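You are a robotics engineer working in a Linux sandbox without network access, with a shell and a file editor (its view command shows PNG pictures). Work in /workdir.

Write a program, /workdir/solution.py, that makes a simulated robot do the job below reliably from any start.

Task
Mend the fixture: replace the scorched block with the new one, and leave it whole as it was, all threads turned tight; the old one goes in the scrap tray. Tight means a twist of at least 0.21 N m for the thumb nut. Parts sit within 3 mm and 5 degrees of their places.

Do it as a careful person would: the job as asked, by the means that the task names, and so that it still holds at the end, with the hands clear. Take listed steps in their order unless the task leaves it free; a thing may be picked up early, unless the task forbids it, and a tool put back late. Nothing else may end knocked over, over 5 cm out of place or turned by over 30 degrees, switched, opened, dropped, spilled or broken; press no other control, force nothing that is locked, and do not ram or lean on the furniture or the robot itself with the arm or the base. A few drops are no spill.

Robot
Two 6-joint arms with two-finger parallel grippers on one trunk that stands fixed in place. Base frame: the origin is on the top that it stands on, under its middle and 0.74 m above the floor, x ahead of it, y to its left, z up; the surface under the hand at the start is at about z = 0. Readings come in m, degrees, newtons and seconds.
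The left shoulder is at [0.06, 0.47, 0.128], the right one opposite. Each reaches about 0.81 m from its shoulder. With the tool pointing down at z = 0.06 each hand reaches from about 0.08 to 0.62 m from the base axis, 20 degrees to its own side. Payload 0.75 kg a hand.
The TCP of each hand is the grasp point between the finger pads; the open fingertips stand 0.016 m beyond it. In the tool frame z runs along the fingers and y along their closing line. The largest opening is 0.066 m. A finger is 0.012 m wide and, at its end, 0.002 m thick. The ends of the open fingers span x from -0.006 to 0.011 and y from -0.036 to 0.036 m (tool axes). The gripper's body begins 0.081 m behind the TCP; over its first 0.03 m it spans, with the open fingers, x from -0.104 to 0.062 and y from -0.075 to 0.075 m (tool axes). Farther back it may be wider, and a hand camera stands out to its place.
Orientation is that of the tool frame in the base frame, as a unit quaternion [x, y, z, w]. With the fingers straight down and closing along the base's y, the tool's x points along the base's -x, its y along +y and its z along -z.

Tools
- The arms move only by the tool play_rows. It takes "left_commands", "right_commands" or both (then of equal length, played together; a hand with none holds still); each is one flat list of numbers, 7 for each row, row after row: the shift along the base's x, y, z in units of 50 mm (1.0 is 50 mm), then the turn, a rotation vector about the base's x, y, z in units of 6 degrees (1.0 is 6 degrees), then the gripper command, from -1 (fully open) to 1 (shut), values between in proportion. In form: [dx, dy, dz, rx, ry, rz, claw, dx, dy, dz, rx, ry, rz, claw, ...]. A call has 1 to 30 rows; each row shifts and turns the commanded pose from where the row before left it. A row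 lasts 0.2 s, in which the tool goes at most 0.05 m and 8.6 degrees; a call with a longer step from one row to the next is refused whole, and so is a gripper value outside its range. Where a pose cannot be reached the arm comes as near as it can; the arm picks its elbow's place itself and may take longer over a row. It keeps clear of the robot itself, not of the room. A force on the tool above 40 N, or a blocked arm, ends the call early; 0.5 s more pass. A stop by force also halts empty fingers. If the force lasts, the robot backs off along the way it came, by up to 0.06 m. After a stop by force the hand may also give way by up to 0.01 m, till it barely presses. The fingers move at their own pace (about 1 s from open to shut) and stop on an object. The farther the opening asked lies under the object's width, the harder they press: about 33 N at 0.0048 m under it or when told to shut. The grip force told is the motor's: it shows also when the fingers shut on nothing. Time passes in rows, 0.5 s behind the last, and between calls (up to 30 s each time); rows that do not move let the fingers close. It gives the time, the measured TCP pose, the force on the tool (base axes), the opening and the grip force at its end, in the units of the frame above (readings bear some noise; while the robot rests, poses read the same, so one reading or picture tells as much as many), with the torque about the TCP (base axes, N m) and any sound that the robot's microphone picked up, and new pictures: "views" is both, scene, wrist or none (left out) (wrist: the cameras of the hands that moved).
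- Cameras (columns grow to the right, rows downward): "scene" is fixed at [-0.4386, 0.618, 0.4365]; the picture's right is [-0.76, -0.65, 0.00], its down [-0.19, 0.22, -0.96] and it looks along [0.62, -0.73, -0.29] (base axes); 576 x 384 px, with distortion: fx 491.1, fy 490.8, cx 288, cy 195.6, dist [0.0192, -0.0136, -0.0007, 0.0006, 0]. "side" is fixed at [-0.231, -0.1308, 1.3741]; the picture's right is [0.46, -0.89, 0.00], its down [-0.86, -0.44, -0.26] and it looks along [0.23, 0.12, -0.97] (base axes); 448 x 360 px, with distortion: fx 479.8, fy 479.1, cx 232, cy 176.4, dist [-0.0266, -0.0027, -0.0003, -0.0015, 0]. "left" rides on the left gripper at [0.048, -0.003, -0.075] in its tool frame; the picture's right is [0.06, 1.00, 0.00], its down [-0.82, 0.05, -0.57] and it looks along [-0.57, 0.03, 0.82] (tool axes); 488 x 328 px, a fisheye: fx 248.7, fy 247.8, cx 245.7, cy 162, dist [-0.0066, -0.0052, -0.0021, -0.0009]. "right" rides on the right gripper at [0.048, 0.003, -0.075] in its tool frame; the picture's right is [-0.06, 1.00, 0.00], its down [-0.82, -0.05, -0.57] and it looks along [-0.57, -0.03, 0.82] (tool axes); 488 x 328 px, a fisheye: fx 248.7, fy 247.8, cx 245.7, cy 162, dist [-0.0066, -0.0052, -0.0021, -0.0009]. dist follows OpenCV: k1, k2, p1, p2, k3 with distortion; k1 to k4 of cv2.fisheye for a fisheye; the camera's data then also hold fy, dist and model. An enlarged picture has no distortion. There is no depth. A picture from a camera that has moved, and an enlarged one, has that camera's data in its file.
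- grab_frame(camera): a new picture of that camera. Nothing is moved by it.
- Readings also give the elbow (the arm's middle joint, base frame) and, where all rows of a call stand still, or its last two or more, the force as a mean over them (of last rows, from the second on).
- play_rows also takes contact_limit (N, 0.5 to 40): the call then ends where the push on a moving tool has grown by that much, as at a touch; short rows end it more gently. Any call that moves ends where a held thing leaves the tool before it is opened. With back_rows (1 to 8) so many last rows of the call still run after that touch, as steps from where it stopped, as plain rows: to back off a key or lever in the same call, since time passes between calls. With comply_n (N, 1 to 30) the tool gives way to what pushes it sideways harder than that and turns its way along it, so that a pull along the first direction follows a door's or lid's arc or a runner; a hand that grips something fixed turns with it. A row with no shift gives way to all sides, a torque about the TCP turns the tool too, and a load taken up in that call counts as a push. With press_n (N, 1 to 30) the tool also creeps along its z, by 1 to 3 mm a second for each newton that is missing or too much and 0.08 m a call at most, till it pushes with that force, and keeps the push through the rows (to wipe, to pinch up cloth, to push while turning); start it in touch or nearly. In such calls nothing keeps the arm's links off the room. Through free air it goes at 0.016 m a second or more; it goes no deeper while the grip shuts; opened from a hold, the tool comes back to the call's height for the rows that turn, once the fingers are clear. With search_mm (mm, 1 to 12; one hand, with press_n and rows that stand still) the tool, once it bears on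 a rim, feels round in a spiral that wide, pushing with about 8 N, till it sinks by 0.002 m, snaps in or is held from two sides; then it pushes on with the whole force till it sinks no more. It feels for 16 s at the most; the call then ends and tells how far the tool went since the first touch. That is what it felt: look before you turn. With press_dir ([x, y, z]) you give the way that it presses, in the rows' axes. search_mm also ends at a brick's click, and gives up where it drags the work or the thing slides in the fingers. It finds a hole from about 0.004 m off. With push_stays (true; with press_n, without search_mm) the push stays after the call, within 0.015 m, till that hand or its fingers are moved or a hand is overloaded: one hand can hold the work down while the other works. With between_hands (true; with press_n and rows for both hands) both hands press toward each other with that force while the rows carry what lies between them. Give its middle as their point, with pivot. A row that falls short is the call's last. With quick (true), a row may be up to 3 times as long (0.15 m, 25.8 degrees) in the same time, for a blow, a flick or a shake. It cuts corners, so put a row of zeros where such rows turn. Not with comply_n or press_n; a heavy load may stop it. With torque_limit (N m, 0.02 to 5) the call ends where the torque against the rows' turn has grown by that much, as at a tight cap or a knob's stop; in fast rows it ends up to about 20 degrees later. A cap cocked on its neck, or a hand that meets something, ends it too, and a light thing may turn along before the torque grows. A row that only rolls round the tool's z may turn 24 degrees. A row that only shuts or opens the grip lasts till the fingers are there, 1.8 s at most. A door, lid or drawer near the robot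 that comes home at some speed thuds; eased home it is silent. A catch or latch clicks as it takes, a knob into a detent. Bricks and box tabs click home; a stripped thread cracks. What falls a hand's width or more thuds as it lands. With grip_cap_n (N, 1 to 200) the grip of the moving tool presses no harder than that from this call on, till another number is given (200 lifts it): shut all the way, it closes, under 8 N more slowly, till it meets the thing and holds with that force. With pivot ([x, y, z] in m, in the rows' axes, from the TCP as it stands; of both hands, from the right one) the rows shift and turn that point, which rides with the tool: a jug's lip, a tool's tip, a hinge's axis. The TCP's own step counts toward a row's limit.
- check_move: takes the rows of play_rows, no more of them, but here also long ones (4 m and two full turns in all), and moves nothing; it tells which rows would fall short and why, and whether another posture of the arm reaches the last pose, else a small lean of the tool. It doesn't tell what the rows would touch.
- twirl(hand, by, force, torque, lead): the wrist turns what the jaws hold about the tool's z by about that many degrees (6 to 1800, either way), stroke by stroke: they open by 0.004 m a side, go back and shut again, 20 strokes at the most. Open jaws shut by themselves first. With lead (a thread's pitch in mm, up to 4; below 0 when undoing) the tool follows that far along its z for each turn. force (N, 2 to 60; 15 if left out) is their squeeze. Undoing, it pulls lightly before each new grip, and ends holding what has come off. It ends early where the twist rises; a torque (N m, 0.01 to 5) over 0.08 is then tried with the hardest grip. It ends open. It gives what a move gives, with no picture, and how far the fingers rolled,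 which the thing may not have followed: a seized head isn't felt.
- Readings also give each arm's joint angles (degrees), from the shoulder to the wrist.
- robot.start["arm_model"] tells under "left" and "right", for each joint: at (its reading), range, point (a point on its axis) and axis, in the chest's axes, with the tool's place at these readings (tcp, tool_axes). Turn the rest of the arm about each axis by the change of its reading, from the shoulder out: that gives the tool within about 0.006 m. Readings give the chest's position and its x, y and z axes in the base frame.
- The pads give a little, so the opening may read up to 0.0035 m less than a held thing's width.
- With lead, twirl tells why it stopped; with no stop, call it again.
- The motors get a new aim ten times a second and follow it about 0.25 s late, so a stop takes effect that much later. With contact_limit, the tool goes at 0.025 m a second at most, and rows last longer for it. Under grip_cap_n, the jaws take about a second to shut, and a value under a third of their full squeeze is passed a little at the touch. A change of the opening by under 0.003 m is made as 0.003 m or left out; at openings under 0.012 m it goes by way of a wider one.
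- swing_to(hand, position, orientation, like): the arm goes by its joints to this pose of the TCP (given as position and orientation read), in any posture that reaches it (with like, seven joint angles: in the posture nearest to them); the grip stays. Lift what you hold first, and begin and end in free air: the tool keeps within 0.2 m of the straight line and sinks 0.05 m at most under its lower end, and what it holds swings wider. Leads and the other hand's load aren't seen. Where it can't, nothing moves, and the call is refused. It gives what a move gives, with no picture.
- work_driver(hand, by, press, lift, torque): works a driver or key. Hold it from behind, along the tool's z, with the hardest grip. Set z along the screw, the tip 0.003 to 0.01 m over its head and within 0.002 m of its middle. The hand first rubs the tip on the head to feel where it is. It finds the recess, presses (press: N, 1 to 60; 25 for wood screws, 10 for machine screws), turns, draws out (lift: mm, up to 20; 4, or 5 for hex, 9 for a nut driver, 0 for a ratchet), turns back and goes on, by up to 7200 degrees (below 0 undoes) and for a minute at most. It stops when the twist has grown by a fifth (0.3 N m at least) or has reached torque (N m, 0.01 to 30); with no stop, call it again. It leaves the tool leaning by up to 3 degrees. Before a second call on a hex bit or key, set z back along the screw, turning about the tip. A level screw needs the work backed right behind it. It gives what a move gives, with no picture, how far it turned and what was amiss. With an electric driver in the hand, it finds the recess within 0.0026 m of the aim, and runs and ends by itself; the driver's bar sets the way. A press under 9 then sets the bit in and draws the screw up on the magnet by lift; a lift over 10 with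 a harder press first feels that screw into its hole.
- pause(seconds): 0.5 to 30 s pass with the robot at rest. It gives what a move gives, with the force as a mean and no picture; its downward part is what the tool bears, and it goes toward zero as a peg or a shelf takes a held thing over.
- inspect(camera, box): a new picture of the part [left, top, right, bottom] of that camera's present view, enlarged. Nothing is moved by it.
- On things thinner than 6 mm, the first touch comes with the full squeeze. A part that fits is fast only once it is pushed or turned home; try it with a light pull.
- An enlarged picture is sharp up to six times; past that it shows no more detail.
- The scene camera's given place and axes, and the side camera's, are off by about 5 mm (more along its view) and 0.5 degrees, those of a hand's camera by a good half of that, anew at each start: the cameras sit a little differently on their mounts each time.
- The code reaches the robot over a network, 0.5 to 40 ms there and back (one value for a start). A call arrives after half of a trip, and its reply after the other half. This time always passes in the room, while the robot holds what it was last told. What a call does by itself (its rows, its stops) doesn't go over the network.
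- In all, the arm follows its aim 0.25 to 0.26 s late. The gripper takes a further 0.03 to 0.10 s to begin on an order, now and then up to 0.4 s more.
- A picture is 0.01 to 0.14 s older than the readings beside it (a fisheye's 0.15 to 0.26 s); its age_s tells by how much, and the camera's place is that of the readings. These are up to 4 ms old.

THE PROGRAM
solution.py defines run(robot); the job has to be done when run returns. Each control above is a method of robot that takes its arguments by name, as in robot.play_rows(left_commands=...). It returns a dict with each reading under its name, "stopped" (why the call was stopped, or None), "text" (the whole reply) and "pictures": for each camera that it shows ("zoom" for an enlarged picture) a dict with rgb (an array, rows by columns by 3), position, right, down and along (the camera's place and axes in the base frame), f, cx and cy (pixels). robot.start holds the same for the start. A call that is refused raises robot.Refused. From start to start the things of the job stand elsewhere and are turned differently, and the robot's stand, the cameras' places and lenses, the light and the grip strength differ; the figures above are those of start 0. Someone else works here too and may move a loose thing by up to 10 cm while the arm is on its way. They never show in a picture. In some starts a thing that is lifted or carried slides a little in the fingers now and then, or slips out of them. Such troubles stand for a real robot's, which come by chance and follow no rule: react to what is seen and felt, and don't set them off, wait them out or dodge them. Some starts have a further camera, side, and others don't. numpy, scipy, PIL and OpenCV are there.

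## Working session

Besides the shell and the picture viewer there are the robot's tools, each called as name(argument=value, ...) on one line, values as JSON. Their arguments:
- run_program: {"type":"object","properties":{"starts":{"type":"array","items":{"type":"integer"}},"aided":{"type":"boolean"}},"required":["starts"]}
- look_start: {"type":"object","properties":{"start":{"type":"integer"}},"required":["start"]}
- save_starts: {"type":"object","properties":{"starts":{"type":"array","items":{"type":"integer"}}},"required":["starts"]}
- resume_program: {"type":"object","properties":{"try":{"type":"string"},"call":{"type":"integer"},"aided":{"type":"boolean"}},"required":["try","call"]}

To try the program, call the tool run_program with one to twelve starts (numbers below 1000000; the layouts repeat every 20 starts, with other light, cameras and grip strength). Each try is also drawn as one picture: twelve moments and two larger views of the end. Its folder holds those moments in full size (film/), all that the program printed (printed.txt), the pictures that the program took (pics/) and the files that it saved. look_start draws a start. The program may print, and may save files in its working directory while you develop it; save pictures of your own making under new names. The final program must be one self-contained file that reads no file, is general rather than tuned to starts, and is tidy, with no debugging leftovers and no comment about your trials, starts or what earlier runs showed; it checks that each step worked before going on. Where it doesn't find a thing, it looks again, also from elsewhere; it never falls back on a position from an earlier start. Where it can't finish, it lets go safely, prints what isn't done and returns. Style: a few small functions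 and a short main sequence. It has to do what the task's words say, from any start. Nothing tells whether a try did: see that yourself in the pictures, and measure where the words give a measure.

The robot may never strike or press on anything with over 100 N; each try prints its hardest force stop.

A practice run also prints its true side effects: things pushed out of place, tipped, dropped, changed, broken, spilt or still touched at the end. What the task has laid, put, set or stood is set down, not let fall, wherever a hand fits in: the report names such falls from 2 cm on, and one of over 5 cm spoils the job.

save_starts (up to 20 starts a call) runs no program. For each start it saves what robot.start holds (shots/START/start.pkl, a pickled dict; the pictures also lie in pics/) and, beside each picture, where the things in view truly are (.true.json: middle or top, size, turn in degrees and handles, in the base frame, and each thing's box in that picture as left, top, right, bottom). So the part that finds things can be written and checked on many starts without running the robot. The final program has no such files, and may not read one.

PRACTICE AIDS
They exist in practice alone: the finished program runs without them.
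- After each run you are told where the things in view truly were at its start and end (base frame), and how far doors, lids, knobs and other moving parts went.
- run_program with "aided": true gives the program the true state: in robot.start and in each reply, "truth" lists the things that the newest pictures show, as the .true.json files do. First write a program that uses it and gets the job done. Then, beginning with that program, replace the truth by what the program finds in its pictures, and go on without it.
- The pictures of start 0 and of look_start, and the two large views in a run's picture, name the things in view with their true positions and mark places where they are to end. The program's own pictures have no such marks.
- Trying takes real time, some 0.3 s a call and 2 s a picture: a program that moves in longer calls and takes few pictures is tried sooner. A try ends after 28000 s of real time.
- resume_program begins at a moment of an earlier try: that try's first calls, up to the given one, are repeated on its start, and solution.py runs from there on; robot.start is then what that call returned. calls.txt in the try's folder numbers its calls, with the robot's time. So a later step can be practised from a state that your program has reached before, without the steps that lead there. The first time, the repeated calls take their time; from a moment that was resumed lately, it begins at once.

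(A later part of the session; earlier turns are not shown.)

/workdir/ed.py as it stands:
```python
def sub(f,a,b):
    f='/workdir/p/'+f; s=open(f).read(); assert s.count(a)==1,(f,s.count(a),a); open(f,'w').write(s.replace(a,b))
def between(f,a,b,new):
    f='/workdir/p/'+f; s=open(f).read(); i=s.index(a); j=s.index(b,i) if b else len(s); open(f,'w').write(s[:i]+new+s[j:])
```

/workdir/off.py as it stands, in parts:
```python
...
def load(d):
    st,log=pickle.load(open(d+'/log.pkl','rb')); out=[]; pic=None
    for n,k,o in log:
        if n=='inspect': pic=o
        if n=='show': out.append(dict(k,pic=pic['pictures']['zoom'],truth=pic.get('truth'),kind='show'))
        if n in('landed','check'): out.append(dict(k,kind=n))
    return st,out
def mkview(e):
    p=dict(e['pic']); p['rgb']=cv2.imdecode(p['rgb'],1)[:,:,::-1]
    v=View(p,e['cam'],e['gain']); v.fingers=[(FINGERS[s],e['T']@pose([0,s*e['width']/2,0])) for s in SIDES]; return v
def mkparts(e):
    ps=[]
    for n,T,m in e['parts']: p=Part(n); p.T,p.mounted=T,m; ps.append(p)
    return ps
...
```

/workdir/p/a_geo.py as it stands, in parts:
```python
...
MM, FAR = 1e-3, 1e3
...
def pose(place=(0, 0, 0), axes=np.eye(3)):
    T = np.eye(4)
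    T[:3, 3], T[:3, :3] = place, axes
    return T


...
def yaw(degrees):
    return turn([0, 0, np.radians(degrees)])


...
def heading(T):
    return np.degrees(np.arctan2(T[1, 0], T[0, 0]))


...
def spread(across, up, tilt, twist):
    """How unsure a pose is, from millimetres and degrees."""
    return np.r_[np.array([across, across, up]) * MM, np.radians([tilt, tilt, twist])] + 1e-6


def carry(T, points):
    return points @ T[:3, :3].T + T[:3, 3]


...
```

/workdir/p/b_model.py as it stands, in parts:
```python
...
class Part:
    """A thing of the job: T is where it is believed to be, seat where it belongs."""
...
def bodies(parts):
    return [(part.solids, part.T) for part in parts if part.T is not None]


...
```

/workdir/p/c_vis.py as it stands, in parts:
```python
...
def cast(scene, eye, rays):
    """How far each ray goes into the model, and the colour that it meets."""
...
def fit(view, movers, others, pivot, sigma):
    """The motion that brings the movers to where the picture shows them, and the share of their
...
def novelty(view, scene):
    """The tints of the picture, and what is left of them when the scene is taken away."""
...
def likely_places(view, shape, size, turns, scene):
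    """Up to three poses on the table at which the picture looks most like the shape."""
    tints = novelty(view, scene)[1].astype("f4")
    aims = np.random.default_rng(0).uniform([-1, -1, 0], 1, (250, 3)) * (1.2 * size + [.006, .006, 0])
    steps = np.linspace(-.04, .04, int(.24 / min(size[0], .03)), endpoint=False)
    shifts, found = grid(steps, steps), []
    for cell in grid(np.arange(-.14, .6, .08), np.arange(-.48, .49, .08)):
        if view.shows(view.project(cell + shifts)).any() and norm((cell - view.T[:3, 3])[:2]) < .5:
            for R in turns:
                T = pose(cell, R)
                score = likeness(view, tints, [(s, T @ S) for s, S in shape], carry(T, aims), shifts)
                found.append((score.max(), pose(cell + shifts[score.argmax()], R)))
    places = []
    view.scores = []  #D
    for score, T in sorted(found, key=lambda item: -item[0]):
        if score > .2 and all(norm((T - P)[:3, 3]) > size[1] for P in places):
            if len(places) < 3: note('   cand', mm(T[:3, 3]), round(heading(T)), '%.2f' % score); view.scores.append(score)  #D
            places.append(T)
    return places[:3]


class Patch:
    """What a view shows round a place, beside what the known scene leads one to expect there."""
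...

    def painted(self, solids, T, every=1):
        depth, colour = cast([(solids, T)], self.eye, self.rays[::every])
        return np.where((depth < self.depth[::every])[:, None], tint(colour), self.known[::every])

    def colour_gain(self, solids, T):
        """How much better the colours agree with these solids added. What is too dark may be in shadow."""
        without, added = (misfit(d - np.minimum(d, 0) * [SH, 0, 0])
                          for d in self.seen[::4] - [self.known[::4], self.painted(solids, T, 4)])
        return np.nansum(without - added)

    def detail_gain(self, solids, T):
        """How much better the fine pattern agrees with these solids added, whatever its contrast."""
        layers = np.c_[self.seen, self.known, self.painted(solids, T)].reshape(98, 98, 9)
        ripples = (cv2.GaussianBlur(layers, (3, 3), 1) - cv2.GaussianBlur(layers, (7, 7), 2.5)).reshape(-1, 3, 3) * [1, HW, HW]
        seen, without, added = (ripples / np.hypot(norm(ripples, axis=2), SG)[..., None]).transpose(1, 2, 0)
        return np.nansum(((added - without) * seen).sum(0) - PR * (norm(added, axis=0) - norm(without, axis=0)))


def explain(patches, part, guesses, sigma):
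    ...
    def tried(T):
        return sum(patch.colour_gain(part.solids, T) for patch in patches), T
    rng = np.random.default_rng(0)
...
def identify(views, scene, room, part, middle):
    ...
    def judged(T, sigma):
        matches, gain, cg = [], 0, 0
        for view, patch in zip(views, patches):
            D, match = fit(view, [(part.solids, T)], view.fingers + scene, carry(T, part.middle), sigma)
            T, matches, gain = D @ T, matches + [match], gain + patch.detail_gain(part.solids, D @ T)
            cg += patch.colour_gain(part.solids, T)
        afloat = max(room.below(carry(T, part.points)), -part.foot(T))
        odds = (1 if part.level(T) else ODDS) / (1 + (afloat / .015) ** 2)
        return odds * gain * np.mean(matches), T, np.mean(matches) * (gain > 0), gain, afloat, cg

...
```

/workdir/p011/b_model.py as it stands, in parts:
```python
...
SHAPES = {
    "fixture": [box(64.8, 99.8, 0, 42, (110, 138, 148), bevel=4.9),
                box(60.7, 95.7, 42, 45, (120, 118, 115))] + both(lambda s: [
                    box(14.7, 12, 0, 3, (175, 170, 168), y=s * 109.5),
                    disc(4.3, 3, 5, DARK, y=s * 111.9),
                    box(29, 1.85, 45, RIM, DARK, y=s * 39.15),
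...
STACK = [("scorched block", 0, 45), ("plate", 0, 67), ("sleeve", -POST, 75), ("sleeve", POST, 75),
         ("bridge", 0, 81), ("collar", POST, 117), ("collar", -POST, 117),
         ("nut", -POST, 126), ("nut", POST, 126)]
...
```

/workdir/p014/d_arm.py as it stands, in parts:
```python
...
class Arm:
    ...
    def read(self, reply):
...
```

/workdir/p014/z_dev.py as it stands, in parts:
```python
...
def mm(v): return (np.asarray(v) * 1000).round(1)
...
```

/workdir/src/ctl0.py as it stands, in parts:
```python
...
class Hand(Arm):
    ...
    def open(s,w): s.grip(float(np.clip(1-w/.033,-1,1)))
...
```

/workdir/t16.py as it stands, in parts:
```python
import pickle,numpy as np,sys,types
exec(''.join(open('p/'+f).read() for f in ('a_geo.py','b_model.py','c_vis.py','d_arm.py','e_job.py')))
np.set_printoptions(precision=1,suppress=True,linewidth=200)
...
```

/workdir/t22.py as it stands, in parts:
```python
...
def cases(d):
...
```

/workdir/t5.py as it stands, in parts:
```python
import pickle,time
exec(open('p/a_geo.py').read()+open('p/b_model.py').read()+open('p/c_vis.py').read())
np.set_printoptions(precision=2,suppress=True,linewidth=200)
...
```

```bash
cd /workdir; cat > t31.py <<'EOF'
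from t22 import *
def job(d):
    st,L=load(d); out=[]; prev=None
    for e in L:
        if e.get('tag') in('present','absent'):
            ps=mkparts(e); F=ps[0].T
            k=[i for i,p in enumerate(ps) if not p.mounted and p.T is not None and p.T[2,3]>.04]; part=ps[k[0]]
            v=mkview(e); sc=bodies(p for p in ps if p is not part); sig=spread(1,1+4*(part.name=='nut'),1,1)
            D,m=fit(v,bodies([part]),v.fingers+sc,carry(part.T,part.size*[0,0,1]),sig)
            P=Patch(v,sc,carry(part.T,part.middle),part.size[1]+.02)
            out.append((part.name,e['tag'],m,P.detail_gain(part.solids,D@part.T),P.colour_gain(part.solids,D@part.T)))
    return out
if __name__=='__main__':
    with Pool(2) as p: R=sum(p.map(job,sorted(glob.glob('runs/014*'))),[])
    for k in sorted({r[:2] for r in R}): print(k,' '.join('%d:%d:%d'%(r[2]*100,r[3],r[4]) for r in sorted((r for r in R if r[:2]==k),key=lambda r:r[3]*(1 if k[1]=='present' else -1))[:8]))
EOF
cat > t32.py <<'EOF'
from t22 import *
def job(d):
    st,L=load(d); out=[]; c=cases(d)[0]; seen=set()
    tr={t['name']:t for e in L[:25][::-1] if e.get('truth') for t in e['truth']}
    for i,e in enumerate(L):
        if e.get('tag')=='present': break
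        if e['kind']!='show' or e['n'] in seen or i<2: continue
        seen.add(e['n']); v=mkview(e); ps=mkparts(e); rb=Part('robot'); rb.T=c['W']
        if not ps: part=Part('fixture'); shape=[(SHAPES[name], pose([0, y * MM, z * MM])) for name, y, z in [("fixture", 0, 0)] + STACK]; true=mkparts(c['look'][0])[0].T
        elif e.get('tag'): part=Part('leaflet'); shape=[(LEAFLET_FACE,np.eye(4))]; true=c['leaf']
        else:
            part=Part('tray' if e['hand']=='right' else 'new block'); shape=[(part.solids,np.eye(4))]; t=tr['scrap tray' if e['hand']=='right' else 'new block']; true=c['W']@pose([*t['centre'][:2],0],yaw(t['yaw']+90))
        sc=bodies(ps+[rb]); t0=time.time()
        P=likely_places(v,shape,part.size,[yaw(a) for a in (range(-90,90,15) if part.name!='leaflet' else range(-24,25,8))],sc); s=''
        for T,score in zip(P,v.scores):
            D,m=fit(v,[(a,T@S) for a,S in shape],v.fingers+sc,T[:3,3],spread(8,8,2.5,6))
            s+=' | s%d m%d %s %d'%(score*100,m*100,mm((D@T-true)[:3,3]).round(),(heading(D@T)-heading(true)+90)%180-90)
        out.append((part.name+str(e.get('tag')),d[-3:],e['hand'],'%.1fs'%(time.time()-t0),s))
    return out
if __name__=='__main__':
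    with Pool(2) as p: R=sum(p.map(job,sorted(glob.glob('runs/014*'))),[])
    for r in sorted(R,key=lambda r:r[0]): print(*r)
EOF
export OMP_NUM_THREADS=1; time python3 t31.py; time python3 t32.py
```

```text
('bridge', 'absent') 21:-629:-476 17:-649:-387 23:-651:-476 11:-663:-508 23:-700:-602 26:-700:-532 25:-701:-500 18:-709:-410
('bridge', 'present') 100:584:960 98:637:1010 99:656:1000 100:668:1015 100:674:1041 97:677:1017 100:686:955 95:691:1002
('collar', 'absent') 14:-54:-43 21:-65:-47 20:-66:-50 18:-67:-58 17:-68:-41 20:-75:-60 25:-78:-54 24:-80:-42
('collar', 'present') 54:-61:-6 88:-36:0 75:-24:18 59:-21:0 72:-17:8 92:-10:-12 71:-9:16 68:-9:5
('new block', 'absent') 51:-54:-1388 38:-311:-1339 47:-470:-1357 47:-489:-1356 39:-498:-1344 50:-500:-1360 50:-528:-1351 47:-541:-1401
('nut', 'absent') 30:-173:-986 21:-214:-1029 21:-222:-1054 28:-224:-1030 25:-231:-997 28:-234:-1023 17:-235:-1054 37:-238:-1024
('nut', 'present') 95:554:315 92:563:545 94:566:598 95:576:540 90:579:353 98:584:640 94:585:595 96:587:388
('plate', 'absent') 2:-586:-929 5:-636:-866 5:-636:-904 3:-667:-872 5:-692:-894 3:-692:-880 3:-698:-936 3:-704:-864
('plate', 'present') 96:1039:604 98:1082:741 96:1084:676 97:1104:753 99:1112:821 97:1114:705 97:1117:771 93:1129:851
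('scorched block', 'absent') 47:403:-1675 48:353:-1701 48:287:-1726 48:267:-1762 71:246:-1760 68:228:-1707 69:219:-1756 70:182:-1711
('scorched block', 'present') 70:864:307 95:1065:345 62:1080:992 76:1088:355 96:1108:501 50:1115:796 73:1210:696 87:1212:584
('sleeve', 'absent') 10:-190:-671 5:-197:-791 15:-197:-780 8:-199:-782 11:-199:-751 10:-200:-744 9:-202:-749 9:-203:-744
('sleeve', 'present') 94:285:254 96:296:387 96:322:419 94:329:309 96:331:267 100:340:269 98:341:318 98:345:371
fixtureNone 300 left 4.0s  | s43 m94 [ 3.  0. -5.] 2 | s22 m28 [219. -56.   2.] 3
fixtureNone 300 right 4.4s  | s78 m84 [ 4. 14. 12.] 0 | s23 m20 [178.  -3.   3.] -3 | s23 m11 [-100. -468.   -5.] 55
fixtureNone 301 left 4.3s  | s43 m84 [  8.  18. -14.] 0 | s30 m13 [212. 247.  -5.] 11 | s26 m20 [ 39. 147.  -6.] -28
fixtureNone 301 right 3.6s  | s60 m85 [  6. -22. -22.] 1
fixtureNone 302 left 4.8s  | s45 m85 [-24. -28.  26.] 0 | s41 m7 [-141.  432.   -6.] 78 | s22 m13 [-269.  449.   -5.] 86
fixtureNone 302 right 4.0s  | s69 m76 [-18.  18.   9.] 3 | s22 m14 [190.  68.  -1.] -22
fixtureNone 303 left 4.1s  | s37 m88 [-13.  10.  -7.] -1 | s25 m20 [164. -10.  -5.] 30 | s21 m10 [188. 300.   1.] -67
fixtureNone 303 right 4.1s  | s59 m88 [-29. -13.  -9.] 5 | s26 m30 [-36.  98.  -4.] 2 | s25 m17 [273.  18.   1.] -43
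fixtureNone 305 left 3.6s  | s27 m86 [-14.  24. -22.] -1 | s24 m24 [204. -15.   1.] 9
fixtureNone 305 right 4.2s  | s61 m85 [  1. -11.  -8.] 0 | s26 m17 [124.  15.  -2.] -63
fixtureNone 307 left 4.3s  | s45 m85 [ 21.  18. -16.] 1 | s24 m29 [ 55. 150.  -1.] -37 | s22 m26 [-226.   21.   -1.] 6
fixtureNone 307 right 4.3s  | s63 m82 [ -8.  -8. -10.] 2 | s29 m24 [-12. 114.  -3.] 4 | s23 m19 [142.  43.   1.] -34
fixtureNone 309 left 4.2s  | s34 m86 [  9.  17. -21.] 0 | s21 m15 [-209.   67.   -9.] 17 | s20 m20 [ 70. 128.   3.] -75
fixtureNone 309 right 4.6s  | s74 m83 [2. 1. 2.] 2 | s32 m29 [  2. 134.  -1.] 2 | s23 m12 [ -47. -112.    7.] -46
fixtureNone 310 left 4.4s  | s33 m27 [112. -12. -10.] -7 | s32 m22 [-82.  84.  -5.] 62 | s25 m14 [142. 277.   8.] -56
fixtureNone 310 right 4.1s  | s61 m72 [-39.  25.  28.] 4 | s24 m5 [  -9. -562.    1.] -84 | s23 m7 [ 135. -516.    4.] -56
fixtureNone 312 left 3.5s  | s36 m81 [-18.  -6.   1.] -1
fixtureNone 312 right 3.9s  | s77 m79 [16.  3.  5.] 0 | s24 m14 [-142. -440.    5.] 84
fixtureNone 313 left 3.8s  | s40 m85 [13. 26. -5.] 1 | s20 m27 [ 45. 160.  -2.] 88
fixtureNone 313 right 4.1s  | s50 m61 [ 38. -60. -36.] -3 | s35 m16 [-137.  119.    5.] 16 | s33 m17 [-234. -142.   12.] 47
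fixtureNone 315 left 4.1s  | s47 m89 [ -8. -12.   9.] -1 | s24 m22 [ 39. 102.   4.] -44 | s20 m7 [-184.  456.   -5.] 78
fixtureNone 315 right 4.1s  | s69 m76 [ 10. -13. -12.] -2 | s25 m17 [  48. -142.   -3.] 34
fixtureNone 316 left 4.0s  | s34 m89 [ 4.  8. -8.] 0 | s24 m33 [221. -26.  -6.] 5
fixtureNone 316 right 3.9s  | s64 m84 [-9.  0.  2.] 0 | s21 m17 [ 144. -106.   -3.] 2
leafletleaf 300 left 1.9s  | s63 m66 [2. 6. 8.] 0 | s35 m23 [-176. -129.   12.] 1 | s22 m14 [-180.  156.   10.] 3
leafletleaf 300 left 1.7s  | s69 m49 [ 0. -2. -0.] 0 | s40 m9 [-221.  -72.   -4.] -9 | s33 m22 [ -46. -227.    1.] -18
leafletleaf 301 left 1.8s  | s49 m13 [-239. -245.   -1.] -13 | s46 m27 [  48. -414.   10.] -20 | s36 m15 [ -20. -189.    9.] -18
leafletleaf 301 left 1.6s  | s47 m10 [-219. -262.    1.] 3 | s44 m64 [-1. -0. 13.] 0 | s40 m23 [  71. -422.    2.] -23
leafletleaf 302 left 1.7s  | s57 m58 [ 3.  4. 12.] 0 | s37 m13 [-254.  -16.    8.] -8
leafletleaf 302 left 1.3s  | s62 m46 [ 4. -2.  4.] 0 | s48 m46 [-297.  -83.   -6.] 1
leafletleaf 303 left 1.8s  | s47 m66 [-1.  1.  8.] 0 | s40 m14 [-198. -150.   14.] -9 | s36 m32 [ 220. -298.   12.] 18
leafletleaf 303 left 1.7s  | s59 m25 [-178. -210.   -0.] 11 | s37 m42 [-3.  0. -3.] 0 | s34 m22 [  29. -232.    4.] 22
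leafletleaf 305 left 1.9s  | s60 m50 [-0. -2. -1.] 0 | s45 m17 [-202.  -91.    2.] -20 | s26 m36 [-48. 205.   4.] 0
leafletleaf 305 left 1.8s  | s51 m51 [ 1. -7. -5.] 0 | s41 m12 [-225.  -66.    3.] -43 | s30 m6 [ -37. -222.    3.] 0
leafletleaf 307 left 1.9s  | s66 m49 [-3.  0.  5.] 0 | s41 m18 [-202.  -47.    7.] -3 | s26 m27 [  -8. -212.    2.] 0
leafletleaf 307 left 1.7s  | s42 m22 [-216. -218.   -0.] 35 | s40 m56 [-2. -2.  1.] 0 | s31 m28 [  68. -258.  -11.] -2
leafletleaf 309 left 2.0s  | s58 m59 [3. 2. 8.] 0 | s27 m14 [-234.  -20.    6.] -19 | s20 m8 [-113.  235.    3.] -9
leafletleaf 309 left 1.5s  | s63 m64 [-1.  0. 10.] 0 | s39 m84 [-293. -172.  -14.] 4 | s28 m67 [ -22. -208.    0.] 0
leafletleaf 310 left 1.7s  | s38 m56 [9. 2. 2.] 0 | s34 m19 [-179. -216.   -2.] -2 | s32 m26 [ 120. -186.   -2.] -12
leafletleaf 310 left 1.7s  | s38 m27 [ 176. -299.    6.] -6 | s38 m50 [ 9.  6. -1.] 0 | s36 m19 [-175. -176.    5.] -20
leafletleaf 312 left 1.6s  | s59 m43 [-2.  1.  2.] 0 | s38 m20 [-199. -229.    1.] 0 | s22 m41 [  -5. -209.   17.] 0
leafletleaf 312 left 1.8s  | s47 m19 [  36. -200.  -12.] 9 | s44 m40 [-304. -223.  -15.] 1 | s23 m21 [-136.   -1.  -13.] -1
leafletleaf 313 left 1.7s  | s64 m60 [-16.  -2.   6.] 0 | s34 m18 [-278.  -42.    0.] -29 | s20 m13 [-169.  192.   -5.] -46
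leafletleaf 313 left 1.7s  | s61 m60 [-16.  -6.  12.] 0 | s31 m13 [-240.  -49.   -4.] -7 | s24 m32 [-44. 206.   6.] 1
leafletleaf 315 left 1.8s  | s59 m34 [-18.  -8.   0.] -11 | s37 m13 [-261.  -52.   10.] -38 | s24 m36 [-37. 201.  -9.] -4
leafletleaf 315 left 1.7s  | s61 m52 [-6. -2. 17.] -1 | s41 m14 [-272.  -75.    9.] -46 | s23 m38 [-48. 201.  -5.] 0
leafletleaf 316 left 1.7s  | s62 m52 [ 3. -0.  4.] 0 | s36 m55 [  -0. -222.    4.] -6 | s31 m13 [-216.  -68.   -6.] -25
leafletleaf 316 left 1.5s  | s58 m21 [-259. -134.    6.] -2 | s52 m54 [ 1. -2. -4.] 0 | s34 m22 [  98. -243.   -7.] -20
leafletleafwide 300 left 2.0s  | s38 m5 [-242.  306.    9.] -16 | s36 m56 [-1.  1.  1.] 0 | s35 m14 [-264.  -55.   -8.] 8
leafletleafwide 300 left 1.8s  | s43 m55 [-0. -3.  1.] 0 | s40 m34 [-232.  -61.   21.] 0 | s31 m17 [ -51. -223.   -3.] -21
leafletleafwide 301 left 1.9s  | s45 m14 [-250. -250.    1.] -34 | s35 m36 [  92. -434.   -6.] -19 | s20 m16 [-220.   26.   13.] 6
leafletleafwide 301 left 1.9s  | s46 m15 [-209. -223.    8.] -42 | s35 m27 [  74. -425.   -2.] -26 | s29 m19 [-156.   28.   12.] -4
leafletleafwide 302 left 1.6s  | s36 m59 [7. 6. 7.] 1 | s35 m0 [-392.  331.    0.] -22 | s27 m3 [-122.  503.    4.] 0
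leafletleafwide 302 left 1.8s  | s38 m20 [-216.  -66.    3.] 9 | s33 m65 [ 6.  2. 14.] 0 | s20 m22 [-17. 507.   4.] 21
leafletleafwide 303 left 1.9s  | s40 m16 [-232. -225.   -0.] 8 | s27 m9 [ 52. 378.  -0.] 8 | s27 m8 [-129.  103.    9.] 12
leafletleafwide 303 left 1.5s  | s55 m15 [-183. -207.    3.] -1 | s32 m51 [-3. -0. 16.] 0 | s22 m0 [ -38. -402.    0.] 35
leafletleafwide 305 left 1.8s  | s45 m55 [ 1. -3.  1.] 0 | s37 m2 [-32. 468.   1.] -9 | s36 m14 [-218.  -92.  -10.] -22
leafletleafwide 305 left 1.7s  | s42 m0 [-285. -122.    0.] -20 | s39 m58 [ 0. -3. -2.] 0 | s28 m4 [ -37. -223.    5.] -2
leafletleafwide 307 left 1.8s  | s39 m21 [-222. -216.   -6.] 13 | s36 m9 [-261.  157.  -10.] -8 | s29 m17 [-83. 343.  -0.] 17
leafletleafwide 307 left 1.8s  | s46 m27 [-242. -214.    6.] 12 | s29 m15 [-202.  163.    2.] -6 | s27 m19 [-23. 329.   3.] 29
leafletleafwide 309 left 2.0s  | s31 m4 [-327.  230.   -8.] -8 | s26 m14 [-249.  -67.   -1.] -8 | s25 m27 [-139.  388.   -3.] 2
leafletleafwide 309 left 1.7s  | s46 m62 [-292. -169.  -17.] 4 | s38 m4 [-177.  362.    3.] -18 | s28 m56 [-3.  1.  1.] 0
leafletleafwide 310 left 2.0s  | s35 m18 [-117. -218.    1.] 19 | s27 m49 [ 34. 189.  -1.] 0 | s23 m25 [-274.  -16.    7.] 4
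leafletleafwide 310 left 2.0s  | s36 m18 [-219. -244.   -4.] -6 | s27 m29 [-126.  -32.   17.] 0 | s26 m28 [ 10. 211.   5.] 23
leafletleafwide 312 left 1.8s  | s37 m5 [-305.  139.    1.] -9 | s37 m65 [-6.  4.  6.] 0 | s32 m21 [-202. -230.    4.] 0
leafletleafwide 312 left 1.6s  | s39 m7 [-232. -214.   -2.] 19 | s25 m60 [3. 1. 7.] 0
leafletleafwide 313 left 1.7s  | s33 m9 [-247.  323.    5.] 24 | s30 m56 [-12.  -3.   1.] 0 | s22 m20 [-275.  -45.    1.] -28
leafletleafwide 313 left 1.5s  | s35 m32 [-43. -21.  11.] -12 | s24 m9 [-50. 527.  -1.] 17 | s23 m35 [-32. 197.  -3.] -1
leafletleafwide 315 left 2.0s  | s39 m2 [-359.  258.    1.] -30 | s28 m16 [-279.  -54.    3.] -48 | s28 m53 [-24. -11.   7.] -9
leafletleafwide 315 left 1.6s  | s43 m11 [-305. -116.    9.] -20 | s28 m46 [ -6. -10.   6.] -5 | s28 m12 [-68. 407.   3.] -14
leafletleafwide 316 left 1.6s  | s36 m57 [ 1. -6. -2.] 0 | s34 m4 [-44. 438.  -0.] 3 | s32 m5 [-229.  242.    4.] -14
leafletleafwide 316 left 1.7s  | s52 m20 [-259. -137.   12.] 0 | s34 m58 [ 1. -3. -4.] 0 | s22 m13 [ -34. -257.    5.] -29
new blockNone 300 left 2.7s  | s59 m90 [-1.  1.  4.] 0 | s30 m31 [ 204. -316.   -2.] -28 | s20 m97 [-1.  0.  2.] 0
new blockNone 300 left 2.3s  | s26 m0 [ -68. -230.    0.] -43 | s22 m38 [ 205. -233.   -4.] -26 | s21 m0 [ -92. -502.   -0.] 46
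new blockNone 301 left 2.8s  | s48 m95 [1. 3. 3.] 0 | s27 m14 [233.  98.  -0.] 86 | s25 m43 [310.  -9. -10.] 14
new blockNone 301 left 2.2s  | s30 m0 [   1. -153.    0.] -3 | s22 m15 [ 268. -114.    1.] 74 | s21 m41 [ 307. -171.   -2.] -52
new blockNone 302 left 2.8s  | s59 m93 [-1.  0.  2.] 0 | s22 m0 [-125. -112.    0.] 70
new blockNone 302 left 2.4s  | s24 m0 [-117.  -88.    0.] 10 | s23 m0 [ -53. -176.    0.] -79
new blockNone 303 left 2.5s  | s64 m96 [-1.  2.  1.] 0 | s37 m41 [167.  65.  -1.] -60 | s33 m24 [ 110. -125.    5.] 29
new blockNone 303 left 2.0s  | s26 m43 [ 122. -144.    6.] -62 | s23 m0 [ -62. -167.    0.] -63 | s23 m24 [ 122. -233.   -2.] 10
new blockNone 305 left 2.7s  | s64 m93 [-1.  2.  1.] 0 | s21 m23 [-51. -55.  -5.] 76
new blockNone 305 left 2.5s  | s28 m43 [100.  15.  -1.] 26 | s28 m0 [-116.  -77.    0.] 14 | s25 m96 [1. 1. 4.] 0
new blockNone 307 left 2.3s  | s47 m97 [1. 1. 3.] 0 | s31 m51 [282. -21.  -0.] 84 | s24 m0 [  72. -316.    0.] -20
new blockNone 307 left 2.5s  | s26 m0 [ -16. -292.    0.] 9 | s26 m23 [  27. -611.    0.] 56 | s21 m61 [ 233. -217.    0.] -5
new blockNone 309 left 2.8s  | s61 m86 [-0.  2.  1.] 0 | s23 m0 [ -35. -204.    0.] 88 | s21 m0 [ -99. -148.    0.] -16
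new blockNone 309 left 2.4s  | s26 m0 [ -99. -156.    0.] 13 | s20 m12 [-236. -127.   -0.] 12
new blockNone 310 left 2.7s  | s59 m94 [-1.  3.  5.] 0 | s31 m0 [  72. -155.    0.] -49 | s29 m0 [ -16. -147.    0.] -64
new blockNone 310 left 2.2s  | s25 m60 [  54. -484.    2.] 82 | s25 m45 [182. -57.  -4.] -39 | s23 m0 [ -16. -147.    0.] -64
new blockNone 312 left 2.6s  | s53 m84 [-1.  2.  4.] 0 | s34 m39 [200. 106.  -1.] 70 | s21 m0 [ -80. -124.    0.] 38
new blockNone 312 left 2.2s  | s23 m3 [  76. -153.    0.] -78 | s22 m0 [ -80. -116.    0.] 53 | s21 m41 [ 209. -138.    1.] -24
new blockNone 313 left 2.4s  | s25 m0 [-109. -127.    0.] 17 | s21 m0 [ -13. -143.    0.] -87
new blockNone 313 left 2.7s  | s21 m0 [-125. -127.    0.] 32 | s20 m50 [ -96. -100.   -2.] -41 | s20 m0 [ -45. -167.    0.] 32
new blockNone 313 left 2.7s  | s59 m91 [-10.  -0.   0.] 0 | s33 m48 [119. -62.  -6.] -47 | s28 m0 [ -21. -215.    0.] 62
new blockNone 313 left 2.0s  | s33 m76 [-122. -134.    0.] 33 | s31 m40 [ 97. -82.   4.] 41 | s27 m0 [ -61. -167.    0.] 77
new blockNone 315 left 2.5s  | s51 m96 [-3.  4.  4.] 0
new blockNone 315 left 2.3s  | s30 m0 [ -53. -410.    0.] 9 | s26 m0 [ -61. -154.    0.] -35 | s24 m0 [-117.  -82.    0.] -20
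new blockNone 316 left 2.6s  | s57 m93 [-0.  1.  2.] 0 | s29 m14 [ 147. -123.    4.] 43 | s20 m0 [-145. -286.    0.] 28
new blockNone 316 left 2.3s  | s27 m0 [-145. -286.    0.] -16 | s24 m19 [ 115. -299.    2.] 21 | s23 m35 [ 100. -258.   -2.] -11
trayNone 300 right 1.9s  | s68 m86 [-0.  3. -5.] 0 | s21 m15 [ 39. 110.  14.] 85
trayNone 301 right 1.9s  | s72 m80 [ 2.  3. -6.] 1
trayNone 302 right 2.1s  | s66 m82 [ 3.  3. -5.] 0 | s21 m3 [-76.  29.  -4.] 64 | s21 m2 [ 92. -25.  -1.] 64
trayNone 303 right 2.0s  | s70 m85 [-0. -1. -1.] 0 | s25 m21 [ 35. -73.  -0.] 0 | s23 m19 [-38.  83.  -8.] 0
trayNone 305 right 1.8s  | s74 m92 [-2.  4. -6.] 0
trayNone 307 right 2.1s  | s76 m90 [ 0. -0. -0.] 0 | s22 m4 [ 63. -51.   2.] 33
trayNone 309 right 2.2s  | s82 m86 [ 4.  0. -4.] 0 | s23 m14 [-14. -74.   3.] 89 | s20 m29 [50. 78. -5.] 0
trayNone 310 right 1.9s  | s77 m87 [ 2. -2. -2.] 0
trayNone 312 right 1.8s  | s46 m84 [ 2.  4. -2.] 0 | s32 m12 [-20. -80.  -4.] 1 | s28 m6 [-20.  86.   2.] 25
trayNone 313 right 1.9s  | s70 m72 [ 14.  13. -10.] 0 | s25 m20 [22. 92.  2.] -88 | s22 m20 [ 29. -87.  -3.] 0
trayNone 315 right 1.7s  | s78 m83 [ 1. -0. -2.] 0
trayNone 316 right 1.9s  | s81 m82 [-1.  2. -4.] 0 | s24 m24 [-29. -94.   1.] 0 | s20 m12 [ 24. 114.   2.] -70
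real	0m12.469s
user	0m21.762s
sys	0m0.478s

real	2m18.661s
user	4m27.882s
sys	0m2.514s
```

```bash
cd /workdir; sed -n '/^def likely_places/,/^    aims/p' p011/c_vis.py; grep -n '"fixture"' -A3 p011/b_model.py | head; cat > tmp/e1.py <<'EOF'
from ed import *
sub('c_vis.py','''    tints = novelty(view, scene)[1].astype("f4")
''','''    tints = cv2.GaussianBlur(novelty(view, scene)[1].astype("f4").clip(-1.2, 1.2), (0, 0), 2.5)
''')
s=open('t32.py').read()
s=s.replace("s+=' | s%d m%d %s %d'%(score*100,m*100,mm((D@T-true)[:3,3]).round(),(heading(D@T)-heading(true)+90)%180-90)","g=Patch(v,sc,carry(D@T,part.middle),1.3*part.size[1]+.01).detail_gain([(a,D@T@S) for a,S in shape]); ok=norm((D@T-true)[:3,3])<(.085 if not ps else .03); s+=(' *' if ok else ' ')+'%d:%d:%d'%(score*100,m*100,g) if ok or g>100 else ''")
s=s.replace("or i<2: continue","or i<2 or e.get('tag')=='leafwide': continue").replace("    for r in sorted(R,key=lambda r:r[0]): print(*r)","    for k in sorted({r[0] for r in R}): print(k,' |'.join(r[4] for r in R if r[0]==k))")
open('t32.py','w').write(s)
s=open('p/c_vis.py').read()
s=s.replace('def painted(self, solids, T, every=1)','def painted(self, things, every=1)').replace('cast([(solids, T)], self.eye','cast(things, self.eye').replace('_gain(self, solids, T)','_gain(self, things)').replace('self.painted(solids, T','self.painted(things').replace('these solids added','these things added')
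s=s.replace('_gain(part.solids, T)','_gain([(part.solids, T)])').replace('_gain(part.solids, D @ T)','_gain([(part.solids, D @ T)])')
open('p/c_vis.py','w').write(s)
EOF
PYTHONPATH=. python3 tmp/e1.py; export OMP_NUM_THREADS=1; time python3 t32.py
```

```text
def likely_places(view, shape, size, turns, screens):
    """Up to three poses on the table at which the picture looks most like the shape."""
    n = len(view.image)
    rays = view.rays(grid(np.arange(2, n, 4), np.arange(2, n, 4))[:, :2])
    free = (cast(screens, view.T[:3, 3], rays)[0] > 1).reshape(n // 4, -1).astype("u1")
    free = cv2.resize(cv2.erode(free, np.ones((3, 3))), (n, n))
    tints = (tint(cv2.GaussianBlur(view.image, (0, 0), 1)) * free[..., None]).astype("f4")
    aims = np.random.default_rng(0).uniform([-1, -1, 0], 1, (250, 3)) * (1.2 * size + [.006, .006, 0])
46:    "fixture": [box(64.8, 99.8, 0, 42, (110, 138, 148), bevel=4.9),
47-                box(60.7, 95.7, 42, 45, (120, 118, 115))] + both(lambda s: [
48-                    box(14.7, 12, 0, 3, (175, 170, 168), y=s * 109.5),
49-                    disc(4.3, 3, 5, DARK, y=s * 111.9),
fixtureNone  *47:94:794 | *76:84:725 | *44:84:686 | *62:85:770 | *48:85:578 | *68:76:742 | *43:88:701 | *60:88:755 | *32:84:664 | *66:85:783 | *47:85:691 | *65:82:772 | *35:88:687 | *74:83:904 | *36:85:604 | *62:72:583 | *39:81:558 | *75:79:715 | *44:85:702 | *48:61:555 | *51:89:772 | *68:76:775 | *41:89:593 | *67:84:781
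leafletleaf  *66:66:215 | *73:49:406 | | *45:64:314 | *58:58:126 | *63:46:206 | *48:44:392 | 61:25:110 *39:42:419 | *65:50:302 | *56:51:400 | *71:49:342 | *42:55:377 | *60:60:137 | *63:64:221 | *40:56:370 | *39:50:417 | *61:45:365 | | *63:60:152 | *63:60:149 | *61:53:175 | *60:52:136 | *62:50:380 | *56:54:427
new blockNone  *64:90:649 | | *49:95:396 | | *58:92:538 | | *62:96:573 | | *63:93:654 | 28:43:110 | *51:97:666 | | *60:86:520 | | *62:97:645 | | *54:84:382 | | | | *58:91:734 | | *49:96:607 | | *54:93:686 |
trayNone  *73:86:917 | *81:80:985 | *71:82:731 | *80:83:1117 | *80:92:1037 | *81:88:972 | *89:86:795 | *86:87:867 | *50:87:729 | *77:72:896 | *84:83:1013 | *86:82:1067
real	1m56.359s
user	3m40.988s
sys	0m2.090s
```

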